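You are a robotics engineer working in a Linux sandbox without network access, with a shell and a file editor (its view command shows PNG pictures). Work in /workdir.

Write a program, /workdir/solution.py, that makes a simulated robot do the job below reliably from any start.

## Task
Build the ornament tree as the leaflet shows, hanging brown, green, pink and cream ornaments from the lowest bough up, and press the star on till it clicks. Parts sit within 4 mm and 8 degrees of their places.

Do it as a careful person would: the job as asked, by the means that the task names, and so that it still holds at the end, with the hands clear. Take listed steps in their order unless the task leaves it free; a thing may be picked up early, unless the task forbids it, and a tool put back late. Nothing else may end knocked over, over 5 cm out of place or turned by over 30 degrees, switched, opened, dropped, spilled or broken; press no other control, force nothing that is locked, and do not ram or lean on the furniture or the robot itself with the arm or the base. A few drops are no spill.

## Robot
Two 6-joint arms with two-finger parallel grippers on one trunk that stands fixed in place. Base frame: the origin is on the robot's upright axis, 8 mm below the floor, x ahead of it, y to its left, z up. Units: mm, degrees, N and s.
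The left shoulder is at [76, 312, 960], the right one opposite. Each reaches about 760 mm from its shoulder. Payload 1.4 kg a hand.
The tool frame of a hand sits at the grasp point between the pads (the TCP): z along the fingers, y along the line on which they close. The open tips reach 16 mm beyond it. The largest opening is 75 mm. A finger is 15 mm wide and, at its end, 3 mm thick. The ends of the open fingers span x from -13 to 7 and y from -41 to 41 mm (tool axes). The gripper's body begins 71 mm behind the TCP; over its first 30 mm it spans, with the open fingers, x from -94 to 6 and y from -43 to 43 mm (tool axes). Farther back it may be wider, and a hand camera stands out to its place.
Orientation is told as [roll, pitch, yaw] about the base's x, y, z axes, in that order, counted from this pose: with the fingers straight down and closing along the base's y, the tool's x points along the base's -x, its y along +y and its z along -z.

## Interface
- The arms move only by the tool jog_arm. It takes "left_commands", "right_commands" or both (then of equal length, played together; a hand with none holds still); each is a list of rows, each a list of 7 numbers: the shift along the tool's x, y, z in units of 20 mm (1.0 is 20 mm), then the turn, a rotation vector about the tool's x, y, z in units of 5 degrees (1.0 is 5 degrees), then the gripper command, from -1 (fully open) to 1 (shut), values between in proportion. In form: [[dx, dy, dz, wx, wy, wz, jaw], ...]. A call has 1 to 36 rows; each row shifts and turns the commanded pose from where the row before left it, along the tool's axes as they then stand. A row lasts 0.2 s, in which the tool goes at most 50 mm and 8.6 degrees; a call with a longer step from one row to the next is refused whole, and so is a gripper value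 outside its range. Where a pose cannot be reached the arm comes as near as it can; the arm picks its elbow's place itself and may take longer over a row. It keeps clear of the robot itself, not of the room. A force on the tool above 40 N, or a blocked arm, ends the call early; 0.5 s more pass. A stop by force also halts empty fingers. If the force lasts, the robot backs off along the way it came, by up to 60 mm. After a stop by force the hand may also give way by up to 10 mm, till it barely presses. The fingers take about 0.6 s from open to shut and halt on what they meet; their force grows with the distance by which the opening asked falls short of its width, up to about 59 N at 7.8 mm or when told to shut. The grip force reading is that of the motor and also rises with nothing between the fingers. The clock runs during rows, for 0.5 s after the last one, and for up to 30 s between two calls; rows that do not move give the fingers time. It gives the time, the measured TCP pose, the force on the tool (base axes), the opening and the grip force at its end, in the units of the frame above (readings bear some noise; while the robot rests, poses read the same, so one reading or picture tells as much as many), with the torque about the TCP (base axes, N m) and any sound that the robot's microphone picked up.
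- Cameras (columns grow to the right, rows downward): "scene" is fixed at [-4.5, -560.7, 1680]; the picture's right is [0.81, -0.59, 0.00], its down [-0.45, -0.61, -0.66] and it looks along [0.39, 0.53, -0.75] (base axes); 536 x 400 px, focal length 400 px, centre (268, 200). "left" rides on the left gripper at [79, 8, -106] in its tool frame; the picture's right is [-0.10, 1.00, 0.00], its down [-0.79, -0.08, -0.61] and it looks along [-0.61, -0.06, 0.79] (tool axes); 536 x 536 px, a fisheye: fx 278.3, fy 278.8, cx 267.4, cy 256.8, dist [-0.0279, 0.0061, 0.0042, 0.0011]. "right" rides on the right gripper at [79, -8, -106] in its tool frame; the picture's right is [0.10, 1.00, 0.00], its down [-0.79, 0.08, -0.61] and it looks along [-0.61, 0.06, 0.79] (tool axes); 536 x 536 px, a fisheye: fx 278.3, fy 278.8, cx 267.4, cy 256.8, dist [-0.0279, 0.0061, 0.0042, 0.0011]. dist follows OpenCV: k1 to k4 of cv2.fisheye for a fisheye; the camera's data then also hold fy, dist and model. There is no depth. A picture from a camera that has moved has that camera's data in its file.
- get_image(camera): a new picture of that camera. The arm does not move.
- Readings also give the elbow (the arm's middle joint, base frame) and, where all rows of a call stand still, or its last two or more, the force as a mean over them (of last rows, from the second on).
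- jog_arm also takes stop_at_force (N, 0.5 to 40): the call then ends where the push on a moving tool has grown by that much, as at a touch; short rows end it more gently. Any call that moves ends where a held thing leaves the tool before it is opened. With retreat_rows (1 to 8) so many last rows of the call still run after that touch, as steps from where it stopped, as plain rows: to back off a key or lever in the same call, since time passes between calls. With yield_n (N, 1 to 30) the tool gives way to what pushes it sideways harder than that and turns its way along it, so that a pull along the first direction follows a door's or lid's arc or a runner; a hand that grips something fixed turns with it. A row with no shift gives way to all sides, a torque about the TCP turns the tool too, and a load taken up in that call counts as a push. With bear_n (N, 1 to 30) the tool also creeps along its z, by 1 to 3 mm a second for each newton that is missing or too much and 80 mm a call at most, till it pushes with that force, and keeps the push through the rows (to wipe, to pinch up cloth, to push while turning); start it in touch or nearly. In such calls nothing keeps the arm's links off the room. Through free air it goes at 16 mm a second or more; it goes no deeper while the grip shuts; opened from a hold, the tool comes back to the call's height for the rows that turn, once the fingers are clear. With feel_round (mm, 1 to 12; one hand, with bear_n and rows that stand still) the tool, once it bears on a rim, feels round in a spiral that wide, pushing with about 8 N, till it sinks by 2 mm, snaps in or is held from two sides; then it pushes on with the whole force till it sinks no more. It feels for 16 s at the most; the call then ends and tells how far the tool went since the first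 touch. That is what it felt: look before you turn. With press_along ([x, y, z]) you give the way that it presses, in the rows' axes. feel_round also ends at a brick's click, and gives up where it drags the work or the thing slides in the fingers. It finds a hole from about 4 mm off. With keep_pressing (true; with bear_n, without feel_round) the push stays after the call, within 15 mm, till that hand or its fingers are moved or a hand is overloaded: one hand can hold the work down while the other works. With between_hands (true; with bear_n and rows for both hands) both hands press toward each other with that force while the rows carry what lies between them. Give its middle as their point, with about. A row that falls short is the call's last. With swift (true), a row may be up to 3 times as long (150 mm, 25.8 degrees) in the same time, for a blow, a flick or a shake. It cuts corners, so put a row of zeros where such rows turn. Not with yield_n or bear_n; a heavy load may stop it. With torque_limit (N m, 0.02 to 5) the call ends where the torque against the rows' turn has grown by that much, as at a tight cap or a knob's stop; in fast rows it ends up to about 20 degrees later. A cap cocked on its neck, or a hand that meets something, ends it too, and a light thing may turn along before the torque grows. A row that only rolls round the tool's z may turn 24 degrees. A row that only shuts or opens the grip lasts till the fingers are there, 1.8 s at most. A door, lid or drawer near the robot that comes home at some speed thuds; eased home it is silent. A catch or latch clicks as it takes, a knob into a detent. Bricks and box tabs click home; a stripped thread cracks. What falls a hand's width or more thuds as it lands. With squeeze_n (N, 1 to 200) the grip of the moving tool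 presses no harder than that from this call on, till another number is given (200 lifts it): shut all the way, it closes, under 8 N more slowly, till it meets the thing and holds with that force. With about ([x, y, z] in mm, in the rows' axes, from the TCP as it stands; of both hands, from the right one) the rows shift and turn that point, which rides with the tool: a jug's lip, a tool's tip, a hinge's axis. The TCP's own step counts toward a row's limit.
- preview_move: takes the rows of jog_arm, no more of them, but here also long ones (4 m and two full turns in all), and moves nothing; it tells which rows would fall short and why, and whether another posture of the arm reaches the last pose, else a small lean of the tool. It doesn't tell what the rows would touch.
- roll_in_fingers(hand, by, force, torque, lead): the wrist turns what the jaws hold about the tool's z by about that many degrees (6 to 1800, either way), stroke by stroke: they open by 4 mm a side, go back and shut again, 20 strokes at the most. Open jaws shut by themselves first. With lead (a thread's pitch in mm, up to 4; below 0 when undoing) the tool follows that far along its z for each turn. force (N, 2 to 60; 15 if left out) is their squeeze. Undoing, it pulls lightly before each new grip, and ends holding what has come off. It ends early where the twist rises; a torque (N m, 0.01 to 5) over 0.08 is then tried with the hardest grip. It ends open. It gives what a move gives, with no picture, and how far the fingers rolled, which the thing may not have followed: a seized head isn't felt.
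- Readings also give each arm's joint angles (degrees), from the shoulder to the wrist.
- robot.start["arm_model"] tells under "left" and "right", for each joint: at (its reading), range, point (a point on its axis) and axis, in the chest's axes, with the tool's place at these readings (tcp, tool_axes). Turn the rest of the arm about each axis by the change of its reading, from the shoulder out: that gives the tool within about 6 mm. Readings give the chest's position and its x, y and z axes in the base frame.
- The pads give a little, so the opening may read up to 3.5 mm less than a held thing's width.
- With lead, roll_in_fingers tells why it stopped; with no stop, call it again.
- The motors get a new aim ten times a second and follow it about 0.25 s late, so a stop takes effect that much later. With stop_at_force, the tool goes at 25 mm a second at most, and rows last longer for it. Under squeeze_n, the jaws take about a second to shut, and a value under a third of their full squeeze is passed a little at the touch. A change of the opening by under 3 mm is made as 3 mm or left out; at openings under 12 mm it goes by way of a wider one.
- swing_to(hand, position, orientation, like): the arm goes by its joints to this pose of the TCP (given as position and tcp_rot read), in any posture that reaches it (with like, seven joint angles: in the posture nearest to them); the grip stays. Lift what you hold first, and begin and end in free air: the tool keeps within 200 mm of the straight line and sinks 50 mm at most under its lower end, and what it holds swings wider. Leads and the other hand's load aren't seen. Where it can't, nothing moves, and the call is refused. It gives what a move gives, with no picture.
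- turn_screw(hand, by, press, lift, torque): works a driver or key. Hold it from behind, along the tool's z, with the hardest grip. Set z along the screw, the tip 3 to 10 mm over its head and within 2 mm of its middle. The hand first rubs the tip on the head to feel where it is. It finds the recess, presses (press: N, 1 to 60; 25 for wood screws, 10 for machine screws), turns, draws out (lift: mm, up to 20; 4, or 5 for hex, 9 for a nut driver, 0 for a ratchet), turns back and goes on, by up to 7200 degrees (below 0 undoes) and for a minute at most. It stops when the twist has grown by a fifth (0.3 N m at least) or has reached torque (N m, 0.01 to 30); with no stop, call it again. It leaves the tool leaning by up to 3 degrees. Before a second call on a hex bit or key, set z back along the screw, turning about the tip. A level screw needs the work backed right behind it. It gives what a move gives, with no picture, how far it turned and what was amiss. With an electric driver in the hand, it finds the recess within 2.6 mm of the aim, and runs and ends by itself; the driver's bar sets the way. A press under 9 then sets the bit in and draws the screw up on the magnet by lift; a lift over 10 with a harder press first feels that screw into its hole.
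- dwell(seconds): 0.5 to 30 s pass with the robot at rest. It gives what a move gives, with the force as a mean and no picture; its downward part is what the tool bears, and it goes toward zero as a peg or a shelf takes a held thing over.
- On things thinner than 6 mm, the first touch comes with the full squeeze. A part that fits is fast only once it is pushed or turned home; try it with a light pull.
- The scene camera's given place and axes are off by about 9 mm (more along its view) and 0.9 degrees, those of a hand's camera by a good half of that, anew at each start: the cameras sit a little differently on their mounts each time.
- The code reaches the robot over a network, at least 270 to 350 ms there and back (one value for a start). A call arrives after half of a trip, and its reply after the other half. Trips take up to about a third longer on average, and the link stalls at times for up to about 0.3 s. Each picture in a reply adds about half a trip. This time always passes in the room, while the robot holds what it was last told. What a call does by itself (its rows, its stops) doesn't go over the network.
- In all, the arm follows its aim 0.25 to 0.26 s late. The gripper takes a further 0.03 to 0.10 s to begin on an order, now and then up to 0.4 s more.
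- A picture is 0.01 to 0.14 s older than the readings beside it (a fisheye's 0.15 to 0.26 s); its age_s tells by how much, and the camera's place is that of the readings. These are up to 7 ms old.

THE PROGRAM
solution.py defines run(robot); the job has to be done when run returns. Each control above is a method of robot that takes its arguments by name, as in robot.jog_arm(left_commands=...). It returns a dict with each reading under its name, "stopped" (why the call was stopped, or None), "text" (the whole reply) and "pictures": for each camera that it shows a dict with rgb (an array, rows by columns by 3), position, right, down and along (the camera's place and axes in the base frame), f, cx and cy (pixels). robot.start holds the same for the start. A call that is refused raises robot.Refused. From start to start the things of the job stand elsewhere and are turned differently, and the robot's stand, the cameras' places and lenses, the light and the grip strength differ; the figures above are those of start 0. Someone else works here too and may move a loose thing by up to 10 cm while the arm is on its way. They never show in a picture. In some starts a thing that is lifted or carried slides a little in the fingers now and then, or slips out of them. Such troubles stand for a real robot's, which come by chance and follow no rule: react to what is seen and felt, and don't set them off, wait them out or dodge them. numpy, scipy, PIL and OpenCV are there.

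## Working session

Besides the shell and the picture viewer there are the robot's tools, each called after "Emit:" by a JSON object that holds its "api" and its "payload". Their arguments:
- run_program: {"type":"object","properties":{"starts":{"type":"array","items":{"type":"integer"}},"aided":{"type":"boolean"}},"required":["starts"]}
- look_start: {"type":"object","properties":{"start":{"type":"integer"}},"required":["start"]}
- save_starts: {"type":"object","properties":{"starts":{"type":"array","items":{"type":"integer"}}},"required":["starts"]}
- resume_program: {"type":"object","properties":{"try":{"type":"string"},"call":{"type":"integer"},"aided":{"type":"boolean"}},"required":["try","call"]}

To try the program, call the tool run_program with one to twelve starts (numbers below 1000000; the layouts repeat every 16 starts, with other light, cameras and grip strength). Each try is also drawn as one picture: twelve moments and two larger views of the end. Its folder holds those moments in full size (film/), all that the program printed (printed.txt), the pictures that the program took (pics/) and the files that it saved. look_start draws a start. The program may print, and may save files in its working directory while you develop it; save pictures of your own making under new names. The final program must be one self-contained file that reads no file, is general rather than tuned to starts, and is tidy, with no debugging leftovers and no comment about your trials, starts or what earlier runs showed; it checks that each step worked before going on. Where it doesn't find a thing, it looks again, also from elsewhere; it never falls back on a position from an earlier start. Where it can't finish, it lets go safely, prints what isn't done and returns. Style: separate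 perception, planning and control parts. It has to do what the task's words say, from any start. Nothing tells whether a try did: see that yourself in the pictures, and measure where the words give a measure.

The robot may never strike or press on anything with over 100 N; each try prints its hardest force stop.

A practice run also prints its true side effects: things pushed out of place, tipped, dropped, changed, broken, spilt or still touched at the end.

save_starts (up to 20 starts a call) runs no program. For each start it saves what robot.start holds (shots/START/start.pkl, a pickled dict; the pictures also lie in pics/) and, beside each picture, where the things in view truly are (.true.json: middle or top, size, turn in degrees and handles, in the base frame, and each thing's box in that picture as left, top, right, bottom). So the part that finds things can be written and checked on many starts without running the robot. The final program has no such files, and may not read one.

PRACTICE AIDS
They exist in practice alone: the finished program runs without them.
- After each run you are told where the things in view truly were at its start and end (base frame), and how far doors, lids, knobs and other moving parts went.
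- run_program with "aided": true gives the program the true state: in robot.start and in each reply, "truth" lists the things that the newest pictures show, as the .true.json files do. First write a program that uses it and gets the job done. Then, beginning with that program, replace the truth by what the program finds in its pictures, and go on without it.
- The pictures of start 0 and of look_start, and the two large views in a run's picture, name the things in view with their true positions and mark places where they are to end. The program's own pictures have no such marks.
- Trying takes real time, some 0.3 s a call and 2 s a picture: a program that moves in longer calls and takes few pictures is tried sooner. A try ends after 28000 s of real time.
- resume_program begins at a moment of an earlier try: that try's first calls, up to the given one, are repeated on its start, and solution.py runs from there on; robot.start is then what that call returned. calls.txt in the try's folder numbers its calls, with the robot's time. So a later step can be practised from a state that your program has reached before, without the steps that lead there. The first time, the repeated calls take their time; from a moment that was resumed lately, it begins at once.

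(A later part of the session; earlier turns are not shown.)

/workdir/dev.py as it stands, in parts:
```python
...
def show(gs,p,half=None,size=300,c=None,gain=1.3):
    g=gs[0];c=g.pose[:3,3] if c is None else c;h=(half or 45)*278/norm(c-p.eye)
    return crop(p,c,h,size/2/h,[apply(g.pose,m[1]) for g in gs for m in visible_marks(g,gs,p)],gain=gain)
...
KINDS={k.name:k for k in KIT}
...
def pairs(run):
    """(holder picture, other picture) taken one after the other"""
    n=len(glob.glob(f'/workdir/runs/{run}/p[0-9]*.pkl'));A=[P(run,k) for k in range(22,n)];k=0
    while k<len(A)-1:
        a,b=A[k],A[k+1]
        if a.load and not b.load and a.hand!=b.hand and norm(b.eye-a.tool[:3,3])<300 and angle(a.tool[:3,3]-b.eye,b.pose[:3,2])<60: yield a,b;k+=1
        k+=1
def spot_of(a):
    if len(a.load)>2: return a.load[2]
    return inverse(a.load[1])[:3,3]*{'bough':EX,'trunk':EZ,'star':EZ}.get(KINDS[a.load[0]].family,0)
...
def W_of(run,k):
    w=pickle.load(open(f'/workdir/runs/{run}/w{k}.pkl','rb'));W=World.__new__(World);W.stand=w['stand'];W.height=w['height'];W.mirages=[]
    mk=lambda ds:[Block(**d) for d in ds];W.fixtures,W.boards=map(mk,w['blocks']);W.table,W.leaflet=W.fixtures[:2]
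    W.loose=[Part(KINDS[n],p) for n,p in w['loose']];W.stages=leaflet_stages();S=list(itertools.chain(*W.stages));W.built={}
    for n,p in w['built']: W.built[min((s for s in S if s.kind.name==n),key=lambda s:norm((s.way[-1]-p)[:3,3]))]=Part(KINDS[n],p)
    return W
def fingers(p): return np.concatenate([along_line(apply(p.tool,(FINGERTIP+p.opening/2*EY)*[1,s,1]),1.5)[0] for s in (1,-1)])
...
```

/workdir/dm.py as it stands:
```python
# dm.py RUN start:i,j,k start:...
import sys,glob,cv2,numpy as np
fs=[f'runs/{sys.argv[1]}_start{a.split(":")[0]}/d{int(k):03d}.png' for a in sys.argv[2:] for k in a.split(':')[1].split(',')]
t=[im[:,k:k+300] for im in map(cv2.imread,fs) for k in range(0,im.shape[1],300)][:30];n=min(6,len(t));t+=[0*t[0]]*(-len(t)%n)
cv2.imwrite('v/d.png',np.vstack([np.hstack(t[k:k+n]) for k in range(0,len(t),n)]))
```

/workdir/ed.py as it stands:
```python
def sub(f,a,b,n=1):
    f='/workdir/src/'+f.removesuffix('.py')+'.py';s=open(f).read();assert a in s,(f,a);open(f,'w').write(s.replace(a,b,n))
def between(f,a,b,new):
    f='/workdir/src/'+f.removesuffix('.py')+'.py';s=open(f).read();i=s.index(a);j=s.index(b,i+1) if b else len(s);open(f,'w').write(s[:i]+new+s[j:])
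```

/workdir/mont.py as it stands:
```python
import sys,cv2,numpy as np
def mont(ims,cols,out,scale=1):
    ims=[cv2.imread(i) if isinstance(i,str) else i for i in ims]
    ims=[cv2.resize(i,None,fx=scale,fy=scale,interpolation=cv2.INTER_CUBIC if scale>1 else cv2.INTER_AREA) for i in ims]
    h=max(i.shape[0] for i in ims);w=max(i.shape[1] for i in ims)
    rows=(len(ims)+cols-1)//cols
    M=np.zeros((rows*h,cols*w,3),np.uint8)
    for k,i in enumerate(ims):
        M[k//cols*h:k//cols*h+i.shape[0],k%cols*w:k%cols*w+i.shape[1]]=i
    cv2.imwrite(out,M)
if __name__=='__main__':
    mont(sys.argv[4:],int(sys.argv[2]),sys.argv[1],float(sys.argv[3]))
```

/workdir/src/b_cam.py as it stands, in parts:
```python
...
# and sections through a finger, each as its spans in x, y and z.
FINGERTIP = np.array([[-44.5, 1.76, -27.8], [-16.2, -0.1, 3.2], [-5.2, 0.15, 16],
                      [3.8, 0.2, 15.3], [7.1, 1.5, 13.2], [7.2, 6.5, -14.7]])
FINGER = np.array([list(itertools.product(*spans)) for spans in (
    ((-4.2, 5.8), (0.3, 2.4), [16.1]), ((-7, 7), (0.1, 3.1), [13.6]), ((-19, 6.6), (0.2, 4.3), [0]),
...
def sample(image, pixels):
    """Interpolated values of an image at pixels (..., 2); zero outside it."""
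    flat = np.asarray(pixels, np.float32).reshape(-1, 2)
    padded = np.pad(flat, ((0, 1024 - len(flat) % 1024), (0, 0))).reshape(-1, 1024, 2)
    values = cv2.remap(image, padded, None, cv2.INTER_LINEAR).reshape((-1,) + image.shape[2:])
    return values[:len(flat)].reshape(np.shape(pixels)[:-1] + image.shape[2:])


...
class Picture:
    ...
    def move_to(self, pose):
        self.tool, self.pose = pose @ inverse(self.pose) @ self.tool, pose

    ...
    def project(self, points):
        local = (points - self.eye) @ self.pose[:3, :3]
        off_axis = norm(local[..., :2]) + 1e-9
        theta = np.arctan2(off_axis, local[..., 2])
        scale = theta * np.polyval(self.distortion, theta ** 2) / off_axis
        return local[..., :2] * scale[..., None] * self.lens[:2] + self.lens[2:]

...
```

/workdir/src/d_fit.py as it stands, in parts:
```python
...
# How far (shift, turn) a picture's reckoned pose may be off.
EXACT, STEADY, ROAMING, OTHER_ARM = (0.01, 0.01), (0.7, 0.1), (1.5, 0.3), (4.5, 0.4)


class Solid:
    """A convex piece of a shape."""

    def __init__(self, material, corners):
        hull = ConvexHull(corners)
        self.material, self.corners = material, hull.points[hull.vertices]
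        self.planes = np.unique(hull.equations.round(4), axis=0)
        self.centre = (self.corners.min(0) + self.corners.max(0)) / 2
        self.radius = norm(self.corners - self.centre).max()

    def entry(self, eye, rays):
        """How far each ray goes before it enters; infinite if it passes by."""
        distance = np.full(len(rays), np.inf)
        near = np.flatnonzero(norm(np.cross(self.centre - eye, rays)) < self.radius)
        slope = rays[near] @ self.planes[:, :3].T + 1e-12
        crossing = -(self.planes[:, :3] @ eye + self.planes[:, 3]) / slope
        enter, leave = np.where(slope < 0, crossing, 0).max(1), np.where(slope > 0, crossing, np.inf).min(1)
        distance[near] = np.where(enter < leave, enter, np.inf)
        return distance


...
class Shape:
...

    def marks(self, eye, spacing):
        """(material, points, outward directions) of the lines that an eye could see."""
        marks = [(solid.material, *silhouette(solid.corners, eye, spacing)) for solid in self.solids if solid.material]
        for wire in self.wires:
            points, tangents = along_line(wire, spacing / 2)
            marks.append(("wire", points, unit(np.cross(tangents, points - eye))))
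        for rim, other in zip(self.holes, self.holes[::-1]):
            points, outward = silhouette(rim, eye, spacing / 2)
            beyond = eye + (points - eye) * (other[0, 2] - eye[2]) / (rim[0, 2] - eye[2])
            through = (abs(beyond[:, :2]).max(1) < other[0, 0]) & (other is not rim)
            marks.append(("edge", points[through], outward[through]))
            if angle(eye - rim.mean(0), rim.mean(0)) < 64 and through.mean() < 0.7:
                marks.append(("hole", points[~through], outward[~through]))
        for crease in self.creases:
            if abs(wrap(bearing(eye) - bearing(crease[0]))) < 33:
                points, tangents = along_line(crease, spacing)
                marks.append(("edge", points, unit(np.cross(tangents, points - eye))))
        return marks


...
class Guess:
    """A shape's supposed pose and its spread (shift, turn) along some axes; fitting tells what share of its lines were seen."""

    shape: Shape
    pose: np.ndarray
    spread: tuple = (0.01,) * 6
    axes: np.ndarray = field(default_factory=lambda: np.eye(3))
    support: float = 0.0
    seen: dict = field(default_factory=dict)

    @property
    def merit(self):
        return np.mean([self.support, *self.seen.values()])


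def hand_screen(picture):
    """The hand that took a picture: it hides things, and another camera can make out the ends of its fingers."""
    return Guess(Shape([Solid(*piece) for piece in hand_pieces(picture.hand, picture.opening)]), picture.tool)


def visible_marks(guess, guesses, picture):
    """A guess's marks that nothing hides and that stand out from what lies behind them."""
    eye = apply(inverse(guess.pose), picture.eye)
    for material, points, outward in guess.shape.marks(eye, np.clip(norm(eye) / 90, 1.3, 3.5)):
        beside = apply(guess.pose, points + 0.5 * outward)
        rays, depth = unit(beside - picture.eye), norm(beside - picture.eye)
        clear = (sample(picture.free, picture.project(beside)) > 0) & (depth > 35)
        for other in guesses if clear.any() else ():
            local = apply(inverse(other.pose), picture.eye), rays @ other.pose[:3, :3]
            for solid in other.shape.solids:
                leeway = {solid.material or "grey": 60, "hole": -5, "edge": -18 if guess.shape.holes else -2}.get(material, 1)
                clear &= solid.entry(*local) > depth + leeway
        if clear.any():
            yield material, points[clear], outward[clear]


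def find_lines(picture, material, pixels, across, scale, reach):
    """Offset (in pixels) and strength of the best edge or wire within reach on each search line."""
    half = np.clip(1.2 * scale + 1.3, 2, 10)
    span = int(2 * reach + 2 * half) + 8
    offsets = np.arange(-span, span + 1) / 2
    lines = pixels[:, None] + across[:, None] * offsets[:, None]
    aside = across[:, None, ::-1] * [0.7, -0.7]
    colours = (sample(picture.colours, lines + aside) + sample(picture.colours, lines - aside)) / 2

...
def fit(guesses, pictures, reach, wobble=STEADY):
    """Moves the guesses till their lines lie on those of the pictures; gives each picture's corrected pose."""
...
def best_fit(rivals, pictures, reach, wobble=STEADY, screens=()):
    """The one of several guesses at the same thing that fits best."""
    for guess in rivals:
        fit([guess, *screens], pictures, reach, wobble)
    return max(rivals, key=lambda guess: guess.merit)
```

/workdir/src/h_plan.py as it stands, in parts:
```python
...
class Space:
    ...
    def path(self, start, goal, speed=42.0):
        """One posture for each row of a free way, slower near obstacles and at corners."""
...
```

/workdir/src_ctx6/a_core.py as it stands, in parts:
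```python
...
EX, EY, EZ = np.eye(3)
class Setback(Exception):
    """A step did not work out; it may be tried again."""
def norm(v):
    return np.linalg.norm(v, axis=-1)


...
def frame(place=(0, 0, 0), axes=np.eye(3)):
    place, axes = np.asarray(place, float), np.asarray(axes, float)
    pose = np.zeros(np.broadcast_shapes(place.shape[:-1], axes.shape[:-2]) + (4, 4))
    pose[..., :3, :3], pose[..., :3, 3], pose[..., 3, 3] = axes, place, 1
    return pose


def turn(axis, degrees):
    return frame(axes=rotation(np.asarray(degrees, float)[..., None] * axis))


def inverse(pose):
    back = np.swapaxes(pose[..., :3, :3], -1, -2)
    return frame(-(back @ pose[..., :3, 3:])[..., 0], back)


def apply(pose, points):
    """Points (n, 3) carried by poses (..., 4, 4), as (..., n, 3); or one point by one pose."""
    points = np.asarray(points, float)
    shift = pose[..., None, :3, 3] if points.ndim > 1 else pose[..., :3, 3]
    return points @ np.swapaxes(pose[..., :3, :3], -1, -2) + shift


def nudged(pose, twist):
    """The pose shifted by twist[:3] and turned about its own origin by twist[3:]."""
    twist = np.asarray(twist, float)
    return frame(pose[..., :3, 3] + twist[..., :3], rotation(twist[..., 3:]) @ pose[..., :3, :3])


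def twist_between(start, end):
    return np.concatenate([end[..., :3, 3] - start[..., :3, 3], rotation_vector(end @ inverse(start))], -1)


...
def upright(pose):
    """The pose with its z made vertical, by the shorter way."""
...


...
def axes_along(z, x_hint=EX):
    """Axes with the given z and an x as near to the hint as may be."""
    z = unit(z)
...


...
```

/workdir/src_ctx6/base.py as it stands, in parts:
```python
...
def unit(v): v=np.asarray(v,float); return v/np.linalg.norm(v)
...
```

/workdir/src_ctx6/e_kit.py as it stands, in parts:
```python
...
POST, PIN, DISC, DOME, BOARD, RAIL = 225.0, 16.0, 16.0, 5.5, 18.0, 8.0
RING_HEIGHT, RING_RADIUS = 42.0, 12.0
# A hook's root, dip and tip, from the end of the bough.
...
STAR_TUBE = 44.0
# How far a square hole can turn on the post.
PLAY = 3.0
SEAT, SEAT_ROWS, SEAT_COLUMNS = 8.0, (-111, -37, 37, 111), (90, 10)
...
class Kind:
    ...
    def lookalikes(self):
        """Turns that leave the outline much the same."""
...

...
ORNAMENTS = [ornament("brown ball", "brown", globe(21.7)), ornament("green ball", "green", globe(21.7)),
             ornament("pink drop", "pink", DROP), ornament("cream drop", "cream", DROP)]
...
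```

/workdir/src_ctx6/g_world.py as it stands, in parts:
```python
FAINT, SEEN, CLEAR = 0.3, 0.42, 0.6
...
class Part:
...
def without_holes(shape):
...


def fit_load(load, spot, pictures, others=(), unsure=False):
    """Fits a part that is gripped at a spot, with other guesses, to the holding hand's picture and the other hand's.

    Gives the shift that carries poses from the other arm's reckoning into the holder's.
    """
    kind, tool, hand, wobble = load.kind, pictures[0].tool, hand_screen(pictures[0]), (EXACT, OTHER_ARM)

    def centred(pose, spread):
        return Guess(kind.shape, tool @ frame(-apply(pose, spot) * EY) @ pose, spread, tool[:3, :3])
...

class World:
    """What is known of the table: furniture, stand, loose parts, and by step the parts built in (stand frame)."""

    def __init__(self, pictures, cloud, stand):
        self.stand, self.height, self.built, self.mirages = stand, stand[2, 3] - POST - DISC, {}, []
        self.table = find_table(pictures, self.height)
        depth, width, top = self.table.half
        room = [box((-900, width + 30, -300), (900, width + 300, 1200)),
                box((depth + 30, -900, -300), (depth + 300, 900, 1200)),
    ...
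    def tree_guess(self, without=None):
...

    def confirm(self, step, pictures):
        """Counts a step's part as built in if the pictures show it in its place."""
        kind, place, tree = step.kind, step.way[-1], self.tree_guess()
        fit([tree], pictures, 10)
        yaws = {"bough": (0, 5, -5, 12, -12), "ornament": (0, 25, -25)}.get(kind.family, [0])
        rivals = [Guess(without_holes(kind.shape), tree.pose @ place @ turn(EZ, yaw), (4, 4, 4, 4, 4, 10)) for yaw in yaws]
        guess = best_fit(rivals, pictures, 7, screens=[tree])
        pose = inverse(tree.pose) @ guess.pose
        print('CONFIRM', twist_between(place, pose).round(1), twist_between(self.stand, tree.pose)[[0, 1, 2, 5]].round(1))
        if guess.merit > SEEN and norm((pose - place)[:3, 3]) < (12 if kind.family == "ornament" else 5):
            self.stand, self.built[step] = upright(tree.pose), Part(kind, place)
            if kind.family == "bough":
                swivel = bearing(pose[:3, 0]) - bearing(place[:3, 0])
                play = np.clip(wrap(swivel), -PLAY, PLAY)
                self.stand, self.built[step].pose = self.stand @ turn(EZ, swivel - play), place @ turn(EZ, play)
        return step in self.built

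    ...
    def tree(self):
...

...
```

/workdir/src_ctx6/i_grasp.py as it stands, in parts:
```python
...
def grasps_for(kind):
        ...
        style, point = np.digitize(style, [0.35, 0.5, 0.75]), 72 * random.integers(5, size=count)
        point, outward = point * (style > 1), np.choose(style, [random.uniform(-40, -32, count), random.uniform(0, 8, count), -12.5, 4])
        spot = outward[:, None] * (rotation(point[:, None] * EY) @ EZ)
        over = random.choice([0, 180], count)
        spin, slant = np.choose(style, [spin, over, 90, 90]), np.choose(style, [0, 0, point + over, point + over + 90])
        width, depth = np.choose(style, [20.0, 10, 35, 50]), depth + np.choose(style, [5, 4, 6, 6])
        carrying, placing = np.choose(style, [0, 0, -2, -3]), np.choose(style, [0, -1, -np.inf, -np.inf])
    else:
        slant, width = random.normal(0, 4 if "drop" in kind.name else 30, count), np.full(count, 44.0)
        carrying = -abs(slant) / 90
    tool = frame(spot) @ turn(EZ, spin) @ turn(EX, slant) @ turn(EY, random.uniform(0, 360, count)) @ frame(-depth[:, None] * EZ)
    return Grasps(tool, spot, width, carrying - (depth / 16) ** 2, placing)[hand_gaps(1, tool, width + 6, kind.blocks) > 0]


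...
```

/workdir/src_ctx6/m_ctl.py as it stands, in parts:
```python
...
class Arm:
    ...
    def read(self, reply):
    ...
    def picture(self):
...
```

View /workdir/v/a.png

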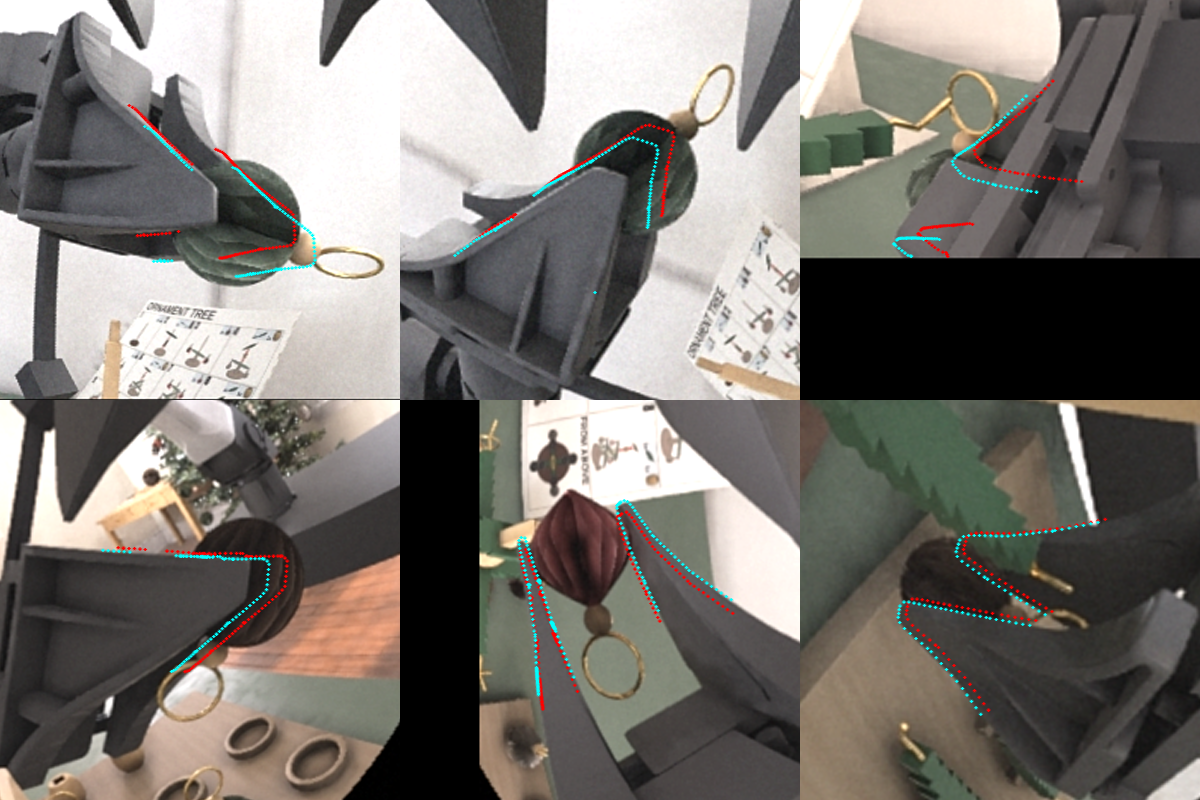

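```bash
cd /workdir && cat > /tmp/e.py <<'E'
from ed import *
between('b_cam','FINGERTIP = np','FINGER = np','''FINGERTIP = np.array([[-43.9, 1.76, -28.2], [-15.6, -0.1, 2.8], [-4.6, 0.15, 15.6],
                      [4.4, 0.2, 14.9], [7.7, 1.5, 12.8], [7.8, 6.5, -15.1]])
''')
sub('d_fit','(1.5, 0.3), (4.5, 0.4)','(1.5, 0.3), (2.0, 0.3)')
between('d_fit','def visible_marks','def find_lines','''def visible_marks(guess, guesses, picture):
    """A guess's marks that nothing hides and that stand out from what lies behind them."""
    eye = apply(inverse(guess.pose), picture.eye)
    for material, points, outward in guess.shape.marks(eye, np.clip(norm(eye) / 90, 1.3, 3.5)):
        beside = apply(guess.pose, points + 0.5 * outward)
        rays, depth = unit(beside - picture.eye), norm(beside - picture.eye)
        clear = (sample(picture.free, picture.project(beside)[:, None] + 2 * AROUND).min(1) > 0) & (depth > 35)
        nearest, leeway = np.full(len(rays), np.inf), np.zeros(len(rays))
        for other in guesses if clear.any() else ():
            local = apply(inverse(other.pose), picture.eye), rays @ other.pose[:3, :3]
            for solid in other.shape.solids_along(*local):
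                entry = solid.entry(*local)
                leeways = {solid.material or "grey": 60, "hole": -5, "edge": -18 if guess.shape.holes else -2}
                leeway[entry < nearest] = leeways.get(material, 1)
                nearest = np.minimum(nearest, entry)
        clear &= nearest > depth + leeway
        if clear.any():
            yield material, points[clear], outward[clear]


''')
sub('d_fit','''

class Solid:''','''
AROUND = np.array([(1, 0), (0, 1), (-1, 0), (0, -1)])


class Solid:''')
sub('d_fit','(2.0, 0.3)\n\nAROUND','(2.0, 0.3)\nAROUND')
sub('d_fit','''    def marks(self, eye, spacing):''','''    def solids_along(self, eye, rays):
        """The solids that any of the rays passes near."""
        toward, radii = np.array([solid.centre for solid in self.solids]) - eye, [solid.radius for solid in self.solids]
        return itertools.compress(self.solids, norm(np.cross(toward[:, None], rays)).min(1) < radii)

    def marks(self, eye, spacing):''')
between('g_world','def fit_load','class World','''def squeezed(load, opening):
    """A held part's shape; paper gives way between the fingers."""
    shape = load.kind.shape
    if load.kind.family != "ornament":
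        return shape
    (body, cap), closing = shape.solids, load.pose[1, :3]
    corners = body.corners - (1 - opening / ORNAMENT) * np.outer(body.corners @ closing, closing)
    return replace(shape, solids=[Solid(body.material, corners), cap])


def fit_load(load, spot, pictures, others=(), unsure=False):
    """Fits a part that is gripped at a spot, with other guesses, to the holding hand's picture and the other hand's.

    Gives the pictures as placed in the holder's reckoning, and the guesses at the part and the hand.
    """
    kind, tool, hand, wobble = load.kind, pictures[0].tool, hand_screen(pictures[0]), (EXACT, OTHER_ARM)
    shape = squeezed(load, pictures[0].opening)

    def centred(pose, spread):
        return Guess(shape, tool @ frame(-apply(pose, spot) * EY) @ pose, spread, tool[:3, :3])

    def best_of(poses):
        rivals = [centred(pose, (5, 0.7, 5, 12, 12, 12)) for pose in poses]
        best = best_fit(rivals, pictures, 10, wobble, [hand])
        best = best if best.merit > rivals[0].merit + 0.03 else rivals[0]
        return inverse(tool) @ best.pose, best.merit

    pose = load.pose
    if unsure:
        pose, merit = best_of(pose @ kind.lookalikes[:1 if kind.family == "bough" else None])
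        if merit < CLEAR:
            pose, merit = best_of([pose, *(turn(EY, [15, -15, 32, -32, 55, -55, 80, -80]) @ load.pose)])
        for twists in np.random.default_rng(0).normal(0, (8, 0, 8, 8, 15, 8), (3, 4, 6)):
            if merit < CLEAR:
                pose, merit = best_of([pose, *nudged(pose, twists), *nudged(pose, -twists)])
    held = centred(pose, (3, 1, 3, 3, 6, 3))
    views = fit([held, *others, hand], pictures, 9 if unsure else 6, wobble)
    if held.support < SEEN:
        raise Setback(f"the {kind.name} is not to be seen in the fingers")
    pose = inverse(tool) @ held.pose
    if kind.turned and held.seen.get("hole", 0) < SEEN:
        pose[:3, :3] = axes_along(pose[:3, 2], load.pose[:3, 0])
    else:
        load.spin_known |= unsure
    load.pose = pose
    return views, [held, hand]


''')
sub('e_kit','RING_HEIGHT, RING_RADIUS = 42.0, 12.0','ORNAMENT, RING_HEIGHT, RING_RADIUS = 44.0, 42.0, 12.0')
sub('i_grasp','np.full(count, 44.0)','np.full(count, ORNAMENT)')
sub('g_world','''    def confirm(self, step, pictures):''','''    def limb_guess(self, limb, tree, pictures, screens=()):
        """Fits a bough on a fitted tree; it has some play on the post, and a single ornament tips it."""
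        pose, shape = tree.pose @ upright(limb.pose), without_holes(limb.kind.shape)
        rivals = [Guess(shape, pose @ turn(EY, tilt), (0.7, 0.7, 1, 0.7, 2, 2), pose[:3, :3]) for tilt in (0, TIPPING, -TIPPING)]
        return best_fit(rivals, pictures, 6, screens=[replace(guess, spread=FIXED) for guess in (tree, *screens)])

    def confirm(self, step, pictures):''')
sub('e_kit','# How far a square hole can turn on the post.\nPLAY = 3.0','# How far a bough can turn and tip on the post.\nPLAY, TIPPING = 3.0, 3.0')
sub('d_fit','spread: tuple = (0.01,) * 6','spread: tuple = FIXED')
sub('d_fit','AROUND = np','FIXED = (0.01,) * 6\nAROUND = np')
E
PYTHONPATH=. python3 /tmp/e.py
cat >> dev.py <<'E'
def aims(run):
    """(a,b,world) for pairs at the tree"""
    Ws=[W_of(run,k) for k in range(1,18) if os.path.exists(f'/workdir/runs/{run}/w{k}.pkl')];lvl=0
    for a,b in pairs(run):
        kind=KINDS[a.load[0]];p=a.tool@a.load[1]
        if kind.family=='ornament':
            lvl=ORNAMENTS.index(kind)+1;k=4*lvl-2
            if len(Ws)<k: continue
            if len(Ws)>k and norm(Ws[k].tree[-1].place-p[:3,3])>70: k+=1
            W=Ws[k-1];s=min(W.stages[3*lvl-1],key=lambda s:norm((W.stand@s.way[0]-p)[:3,3]))
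            if norm(apply(W.stand@s.way[0],42*EZ)-apply(p,42*EZ))<30: yield a,b,W,s
        else:
            k={'trunk':0,'bead':4*lvl,'bough':4*lvl+1,'star':16}[kind.family];W=copy.copy(Ws[min(max(k,1),len(Ws))-1])
            if not k: W.built={}
            if norm((p-W.stand)[:2,3])<15 and p[2,3]-W.stand[2,3]<90: yield a,b,W,None
E
cat > t34.py <<'E'
exec(open('dev.py').read())
ims=[]
for run in sys.argv[1:]:
    last=None
    for a,b,W,s in aims(run):
        if not s: continue
        new=last is None or norm(last-b.eye)>5;last=b.eye;t0=time.time()
        if new: load=Part(KINDS[a.load[0]],a.load[1]);D=frame()
        limb=W.built[s.limb];tree=W.tree_guess(limb);lg=Guess(without_holes(limb.kind.shape),W.stand@limb.pose,(4,4,3,2,2,2));b0=b.pose;b.move_to(D@b.pose)
        try: V,S=fit_load(load,spot_of(a),[a,b],[tree,lg],new)
        except Setback as e: print(a.n,e);continue
        g=W.limb_guess(limb,tree,V,S);D=V[1].pose@inverse(b0);c=a.tool[:3,3]
        aim=g.pose@inverse(s.limb.way[-1])@s.way[0];off=apply(inverse(aim)@S[0].pose,42*EZ)-42*EZ
        print(run[-2:],a.n,'N'*new,len(W.built),'off',off.round(1),'limb',twist_between(frame(),inverse(tree.pose@s.limb.way[-1])@g.pose).round(1),'disc',(apply(D,c)-c).round(1),*(f'{x.merit:.2f}' for x in (*S,tree,g)),'w%.2f %.2f'%(S[0].seen.get('wire',0),g.seen.get('wire',0)),round(time.time()-t0),flush=True)
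        if new:
          for v in V: im=show([S[0],g,tree,S[1]],v,42,c=apply(S[0].pose,28*EZ));cv2.putText(im,f'{run[-2:]} {v.n}',(3,14),0,.45,(0,255,255));ims.append(im)
ims+=[0*ims[0]]*(-len(ims)%6);cv2.imwrite(f'v/a{run[-2:]}.png',np.vstack([np.hstack(ims[k:k+6]) for k in range(0,len(ims),6)]))
E
(timeout 570 python3 t34.py 018_start16 018_start17 > /tmp/a.txt 2>&1 & timeout 570 python3 t34.py 018_start22 018_start44 > /tmp/b.txt 2>&1; wait) ; cat /tmp/a.txt /tmp/b.txt | sed 's/  */ /g'
```

```text
16 63 N 2 off [-0.1 1.9 -0.9] limb [ 1.6 0.7 -0.5 0.3 1.3 -1.2] disc [-3.8 -3.4 -0.3] 0.57 0.69 0.56 0.60 w0.75 0.45 10
Traceback (most recent call last):
 File "/workdir/t34.py", line 14, in <module>
 print(run[-2:],a.n,'N'*new,len(W.built),'off',off.round(1),'limb',twist_between(frame(),inverse(tree.pose@s.limb.way[-1])@g.pose).round(1),'disc',(apply(D,c)-c).round(1),*(f'{x.merit:.2f}' for x in (*S,tree,g)),'w%.2f %.2f'%(S[0].seen.get('wire',0),g.seen.get('wire',0)),round(time.time()-t0),flush=True)
 ~~~^~~~
TypeError: can't multiply sequence by non-int of type 'numpy.bool'
22 61 N 2 off [ 0.5 -2.2 3.8] limb [-1.1 0.4 -0.5 0.1 -0. 0.8] disc [1.1 2.2 2.3] 0.60 0.68 0.86 0.54 w0.83 0.64 6
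Traceback (most recent call last):
 File "/workdir/t34.py", line 14, in <module>
 print(run[-2:],a.n,'N'*new,len(W.built),'off',off.round(1),'limb',twist_between(frame(),inverse(tree.pose@s.limb.way[-1])@g.pose).round(1),'disc',(apply(D,c)-c).round(1),*(f'{x.merit:.2f}' for x in (*S,tree,g)),'w%.2f %.2f'%(S[0].seen.get('wire',0),g.seen.get('wire',0)),round(time.time()-t0),flush=True)
 ~~~^~~~
TypeError: can't multiply sequence by non-int of type 'numpy.bool'
```

```bash
cd /workdir && sed -i "s/'N'\*new/'N'*int(new)/" t34.py; (timeout 570 python3 t34.py 018_start16 018_start17 > /tmp/a.txt 2>&1 & timeout 570 python3 t34.py 018_start22 018_start44 > /tmp/b.txt 2>&1; wait) ; cat /tmp/a.txt /tmp/b.txt | sed 's/  */ /g;s/ 0\.\([0-9][0-9]\)/ \1/g'
```

```text
16 63 N 2 off [-0.1 1.9 -0.9] limb [ 1.6 0.7 -0.5 0.3 1.3 -1.2] disc [-3.8 -3.4 -0.3] 57 69 56 60 w0.75 45 10
16 65 N 2 off [-2.3 0. -0.9] limb [ 1.5 1.1 -2.3 -0. 0.8 -0.9] disc [-1.3 -3.1 -0.6] 48 68 61 52 w0.74 41 10
17 61 N 2 off [-2. -2.9 0.7] limb [-1.3 -0.2 -0.2 -0.3 -0.1 0.2] disc [ 1.5 -1.6 0. ] 58 67 75 82 w0.75 85 3
17 63 2 off [-0.1 -1.9 1.9] limb [-1.4 -0.2 -0.5 -0.4 -0.3 0.3] disc [ 1.6 -1.3 -0.4] 58 65 75 81 w0.76 84 2
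17 78 N 3 off [ 3.8 -3.3 -4.1] limb [ 1.3 -1. -1.2 -0.3 2.7 -1.4] disc [-0.5 -2.9 -1.6] 63 63 60 70 w0.91 77 2
17 80 3 off [-2.2 -1.2 -4.4] limb [ 0.9 -1. -0.7 -0.3 2.5 -1.6] disc [-0. -3. -0.6] 63 69 57 79 w0.92 91 1
17 113 N 6 off [ 1.6 -1.2 0.2] limb [-0.7 -0. -0.2 -0.4 -0.3 0.6] disc [-0.4 0.3 -1.5] 58 68 80 75 w0.76 74 9
17 115 6 off [ 0.9 -0.1 0.4] limb [-0.8 -0. -0.3 -0.3 -0.4 0.5] disc [-0.7 0.5 -1.4] 59 73 78 75 w0.77 74 2
17 126 N 7 off [-3. -7.2 -7.4] limb [-0.1 -0. 0.8 -0.6 2.2 0.3] disc [-2. 0.1 1.1] 58 49 74 49 w0.79 61 10
17 128 7 off [ 0.8 -2.2 -1.9] limb [ 0.3 0.2 0.4 -0.8 2.9 0.4] disc [-1.9 0.4 0.6] 65 39 75 48 w0.91 58 2
17 171 N 10 off [ 0.1 -0.7 1.4] limb [-0.4 0.3 0.1 -0.1 -0.1 0.9] disc [ 0.8 -0.5 1. ] 67 62 76 64 w0.70 69 3
17 173 10 off [-1.9 -2.4 0.4] limb [-0.3 0.2 0.1 0. -0.1 1. ] disc [ 0.8 -0.5 0.6] 66 62 77 70 w0.61 85 2
17 188 N 11 off [ 2. -3.2 -2. ] limb [ 0.4 -0.3 0.3 -0.1 -2.2 0.8] disc [-2.4 -2.3 -1.8] 69 59 57 66 w0.91 87 3
17 190 11 off [-0.6 -0.4 -3.9] limb [ 0.3 -0.4 0.2 -0.3 -2.3 1.1] disc [-2.2 -2.7 -0.9] 73 59 56 67 w0.90 87 2
17 223 N 14 off [0.9 0.2 1. ] limb [-0.1 -0.6 -0.3 0.3 0.4 -0.1] disc [-0.8 0. -1.7] 69 77 76 60 w0.68 72 3
17 225 14 off [-0.1 -2.1 -1.8] limb [-0.1 -1. -0.3 0.3 0.5 -0.5] disc [-0.4 -0.1 -1.2] 72 73 78 67 w0.68 78 2
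17 236 N 15 off [ 3.5 -19.5 -14.2] limb [ 0.1 0.3 1.1 0.6 -1.8 0.5] disc [-0.9 -1. 1.7] 74 45 70 73 w0.82 79 5
17 256 N 15 off [ 0.5 -3.4 0.2] limb [-0.1 0.4 0.7 0.3 -2.3 0.5] disc [-2.2 -0. 2.2] 74 39 73 72 w0.93 83 3
Traceback (most recent call last):
 File "/workdir/t34.py", line 17, in <module>
 ims+=[0*ims[0]]*(-len(ims)%6);cv2.imwrite(f'v/a{run[-2:]}.png',np.vstack([np.hstack(ims[k:k+6]) for k in range(0,len(ims),6)]))
 ~~~~~~~~~^^^^^^^^^^^^
ValueError: all the input array dimensions except for the concatenation axis must match exactly, but along dimension 0, the array at index 0 has size 300 and the array at index 3 has size 299
22 61 N 2 off [ 0.5 -2.2 3.8] limb [-1.1 0.4 -0.5 0.1 -0. 0.8] disc [1.1 2.2 2.3] 60 68 86 54 w0.83 64 6
22 63 2 off [-0.5 -2.4 1. ] limb [-1. 0.5 -0.2 -0.1 -0.5 1. ] disc [1.6 1.9 2.6] 59 60 86 52 w0.83 64 2
22 105 N 3 off [ -4. -11. -6.6] limb [ 1.4 -0.7 0.1 -0.3 -2.1 1.4] disc [-2.2 0.1 2.3] 51 78 73 72 w0.62 81 9
22 107 3 off [-12.6 -9.3 8.4] limb [ 2.6 -0.6 0.1 -0.1 -1.4 1.5] disc [-2.1 0.5 2.6] 50 61 74 70 w0.55 76 2
22 109 3 off [ 0.8 -8.5 -1.3] limb [ 0.8 -0.7 0.1 -0.3 -1.5 1.2] disc [-1.9 0.6 3.2] 52 65 73 65 w0.65 66 2
22 111 3 off [ 0.6 -14.3 0. ] limb [ 0.3 -0.5 -0.3 -0.1 -1.1 1.1] disc [-1.6 0.4 4.2] 54 58 72 60 w0.64 63 2
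22 146 N 3 off [-23.4 -0.8 -19.2] limb [ 1.3 0.5 -0.3 0.4 -1.8 3.1] disc [ 0.2 -0.8 0.1] 64 52 81 72 w0.56 81 9
44 91 N 2 off [-2.9 0.5 0.6] limb [ 0.7 0.3 0.1 -0. 0.4 0.8] disc [-3.6 0.4 -1.3] 53 59 54 66 w0.77 74 9
44 93 2 off [ 1.2 -2.8 0.4] limb [ 0.8 -0. 0.2 0. 0.4 0.7] disc [-3.9 1.5 -1.1] 56 60 35 73 w0.81 83 1
44 100 N 3 off [ -4.4 -11.2 -2.4] limb [-0. -0.1 -0.5 0.4 -2.3 2. ] disc [ 1.3 2.4 -1.1] 57 53 70 57 w0.84 59 4
44 102 3 off [-3.3 -2.8 -2. ] limb [-0.8 0.3 -0.6 0.4 -2.4 2.2] disc [ 2.3 5.7 -1. ] 57 54 67 63 w0.77 80 2
44 104 3 off [ 10.3 -13.4 -7.7] limb [ 0.3 0.2 -0.9 0.5 -1.9 1.9] disc [ 2.5 5.8 -1.8] 56 51 66 64 w0.85 87 2
44 106 3 off [ 7.2 -5.6 -7.5] limb [ 0.1 0.2 -1.2 0.4 -2.1 1.7] disc [ 2.6 4.2 -1.2] 59 54 66 60 w0.82 73 2
44 141 N 3 off [ 5.1 -6.6 -3.7] limb [ 0.1 0.4 -1.4 0.4 -2.8 2.8] disc [2. 3.1 0.1] 70 44 87 81 w0.83 91 2
44 143 3 off [ 0.7 -1.6 -3.3] limb [-0.3 -0.2 -1.4 0. -3. 2.5] disc [2. 0. 1.3] 72 58 89 77 w0.87 84 1
44 190 N 6 off [-0.2 -0.2 -2. ] limb [-0.3 -0.4 0. 0.1 -0.1 -0.6] disc [1.5 0.3 0.2] 57 71 78 78 w0.64 82 9
44 192 6 off [-0.5 -3.8 0.3] limb [-0.7 -0.1 0.3 0.2 -0.4 -0.5] disc [-0. -1.3 -0.8] 60 51 78 79 w0.70 79 2
44 207 N 7 off [-1.9 1.1 -4. ] limb [-0.9 0.1 0.4 0.4 2.4 -0. ] disc [ 0.5 -3. -0.3] 61 11 56 77 w0.90 86 9
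44 209 7 off [-0.3 -1.9 -4.1] limb [-1.1 -0. 0.3 0.4 2.3 0.4] disc [ 0.3 -3.4 0.9] 60 15 58 78 w0.90 89 2
```

View /workdir/v/a44.png

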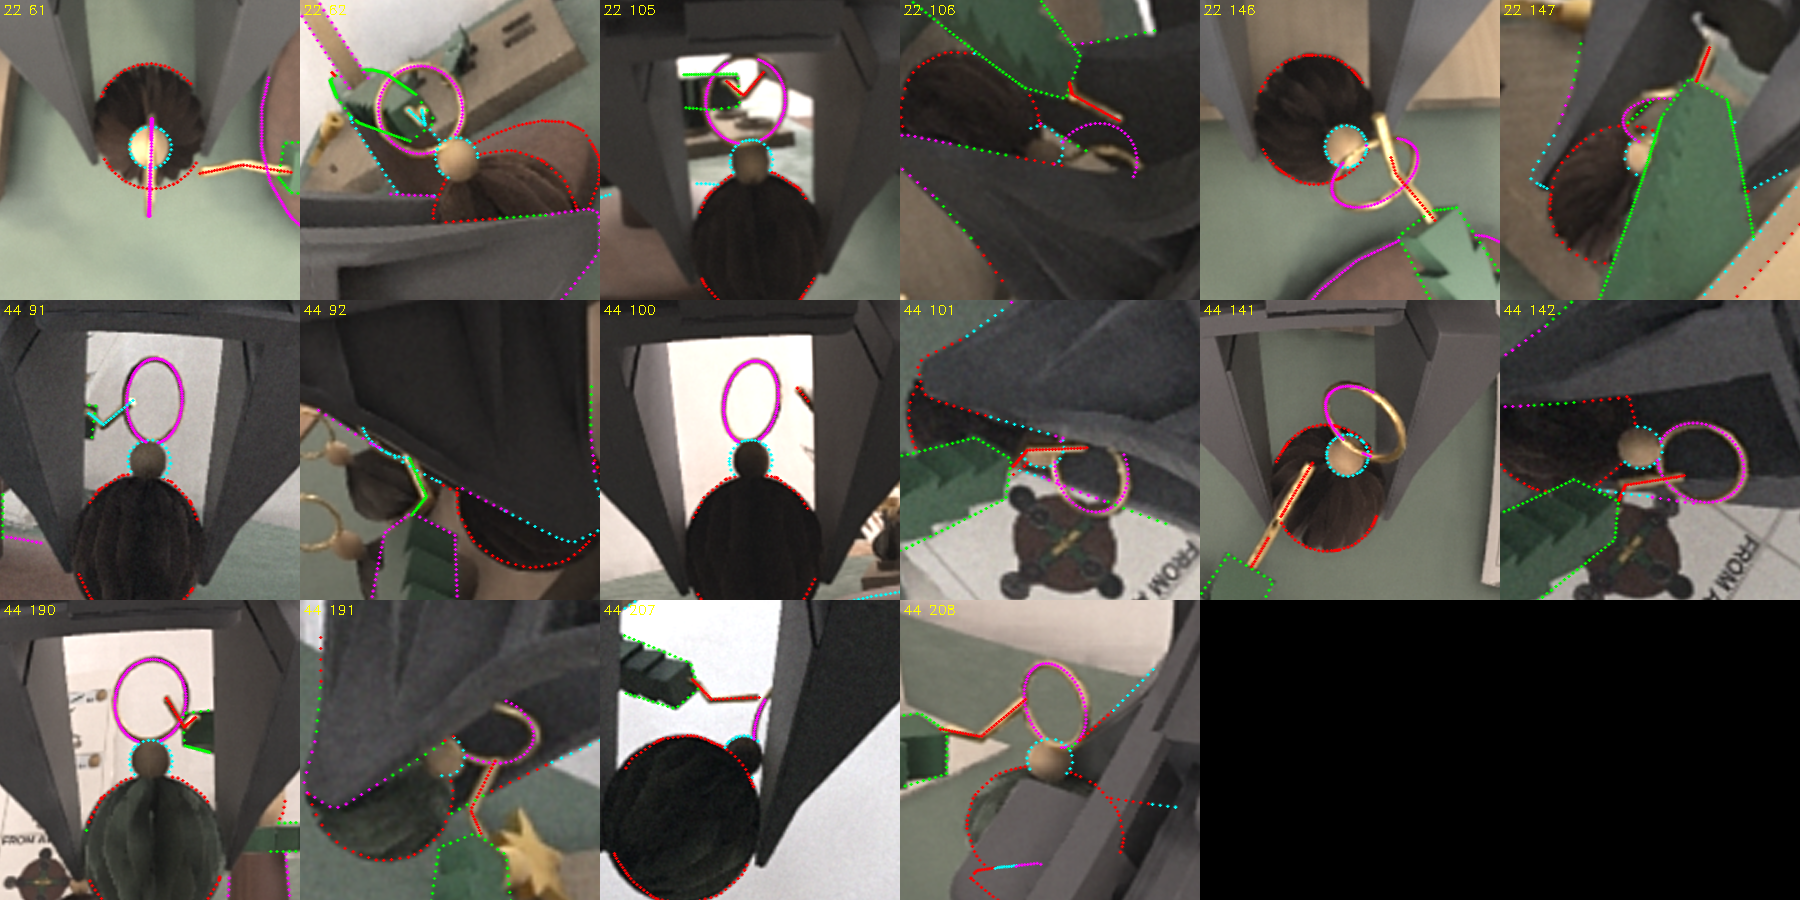

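```bash
cd /workdir && awk '/===== bead/{p=1} /===== long /{p=0} p' runs/018_start44/log.txt | grep -v "^  [0-9]\|rivals" | sed 's/  */ /g;s/discord.*//;s/\[ /[/g' | tr '\n' ' ' | sed 's/shot /\n/g' | cut -c1-190
```

```text
===== bead 982.9 200 10:48:04 
49 examine 0.88 wood0.86 hole0.90 PICK -1 -4.2 0 [3. 1. 4.] [0.37 -0.93 0. ] [-0.55 -0.22 -0.81] 
50 take 0.83 wood0.82 hole0.84 PASS -3.3 [1. -4. -2.] [0.92 0.38 0. ] [-0.34 0.82 0.46] 
51 hand_over 0.51 wood0.51  inhand [-5.3 2.9 14.7 9.2 4.8 -6.7]  
52 hand_over 0.54 wood0.55  inhand [0.2 -0.1 -0.2 -1.2 -4.6 -0.1]  ROUTE left 0.0 
53 aim_at 0.75 wood0.69 hole0.89 | 0.80 wood0.89 fir0.69 wire0.66 walnut0.74  inhand [0.1 0.1 0.4 -0.6 -10.6 -0.6]  HOVER [2.4 1.2 -0.8 7.1 7.8 -0.4] PASS -5.7 [0. 0. 2.] [0.43 -0.9 0. ] [-0
54 hand_over 0.83 wood0.78 hole0.92  inhand [-0.2 -0.1 0.4 -1.5 0.4 0.2]  
55 hand_over 0.64 wood0.62 hole0.68  inhand [-0.1 0.1 -0.1 2. -0.7 0.8]  PASS -3.4 [1. -2. -1.] [0.96 0.29 0. ] [-0.28 0.93 0.23] 
56 hand_over 0.66 wood0.60 hole0.70  inhand [-0.2 0.1 -0. 1. 0.6 1.1]  
57 hand_over 0.65 wood0.62 hole0.69  inhand [0. -0. -0.1 -0.1 -0.1 -0.6]  ROUTE left 0.0 
58 aim_at 0.71 wood0.65 hole0.84 | 0.81 wood0.88 walnut0.78 fir0.76 wire0.58  inhand [2.8 0.3 2.5 0.3 0.5 -0.9]  HOVER [-1.2 -1.4 3.1 0.5 -1.1 0. ] 
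59 aim_at 0.70 wood0.63 hole0.87 | 0.81 wood0.88 walnut0.78 fir0.77 wire0.61  inhand [0.2 -0. -0.4 0.4 0.1 0.2]  HOVER [-0.6 0.4 2.2 -0.1 -0.2 0.8] 
60 aim_at 0.71 wood0.64 hole0.89 | 0.79 wood0.91 fir0.76 wire0.47 walnut0.77  inhand [-0. 0. 0. -2.1 -0.2 -0.4]  ENTRY [-0.8 -0. -13.1 0.2 0.3 2.8] SEAT [0.5 0.6 1.9 0.3 -0.3 0.5] 
61 confirm 0.89 wood0.91 CONFIRM [-0.4 -0. 0.1 1.5 -0.1 -0.2] [0.7 0.7 0.3 0. ] ===== bead 1526.5 259 10:57:47 
84 examine 0.81 wood0.77 hole0.86 PICK -1 -5.0 0 [-1. -3. 3.] [-0.91 0.41 0. ] [0.31 0.7 -0.65] 
85 take 0.73 wood0.74 PASS -4.3 [-2. 1. -2.] [-0.37 -0.93 0. ] [0.81 -0.32 0.49] 
86 hand_over 0.47 wood0.48  inhand [-6. 1.4 15.2 1.4 15.3 -0.6]  ROUTE right 0.0 
87 aim_at 0.60 wood0.61 hole0.47 | 0.80 wood0.88 fir0.74 wire0.68 walnut0.68  inhand [6.3 -1.3 -14.4 24.5 -12.6 16.7]  HOVER [14.2 9.8 -3.9 -12.4 5.8 29.8] PASS -6.5 [-0. 0. -2.] [-0.03 -1. 
88 hand_over 0.64 wood0.65  inhand [0.5 0. -1. 0.3 -2. -0.4]  
89 hand_over 0.78 wood0.81 hole0.71  inhand [0. -0. -0.1 -14.1 -0.4 -11.9]  PASS -3.6 [1. 4. 2.] [0.99 -0.15 0. ] [-0.14 -0.9 -0.41] 
90 hand_over 0.41 wood0.25 hole0.60 Trying again: the bead is not to be seen in the fingers. 
91 hold_out 0.68 wood0.59 hole0.83  inhand [-0.7 0.1 1.2 0.9 0.3 10. ]  
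92 square_up 0.79 wood0.93 walnut0.75 fir0.75 wire0.74 ===== bead 1690.0 298 11:01:29 PASS -3.2 [1. 4. 2.] [0.96 -0.27 0. ] [-0.24 -0.86 -0.45] 
93 hand_over 0.64 wood0.55 hole0.72  inhand [2.5 0.1 -4.3 -0.6 -2.7 -1.3]  PASS -5.4 [0. 1. 2.] [0.99 -0.15 0. ] [-0.06 -0.4 -0.91] 
94 hand_over 0.65 wood0.62 hole0.68  inhand [-1.3 -0.3 2.3 0.9 0.8 1.6]  
95 hand_over 0.69 wood0.62 hole0.75  inhand [0.4 0. -0.4 -0.3 -0.1 0.1]  PASS -3.0 [2. -0. -1.] [0.23 0.97 0. ] [-0.78 0.18 0.59] 
96 hand_over 0.34 wood0.52 hole0.01 Trying again: the bead is not to be seen in the fingers. 
97 hold_out 0.63 wood0.64  inhand [-11.3 3. 21. 5.2 7.5 -2.7]  
98 square_up 0.79 wood0.88 walnut0.65 fir0.76 wire0.80 ===== bead 1839.9 326 11:03:57 Trying again: found no way to place the bead. 
99 hold_out 0.35 wood0.00 hole0.79 Giving up: the bead is not to be seen in the fingers. Not done: bead, short bough, pink drop, pink drop, bead, shortest bough, cream drop, cream drop, star
```

```bash
cd /workdir && python3 dm.py 018 44:51,86,90,93,96,97
```

```text
(no output)
```

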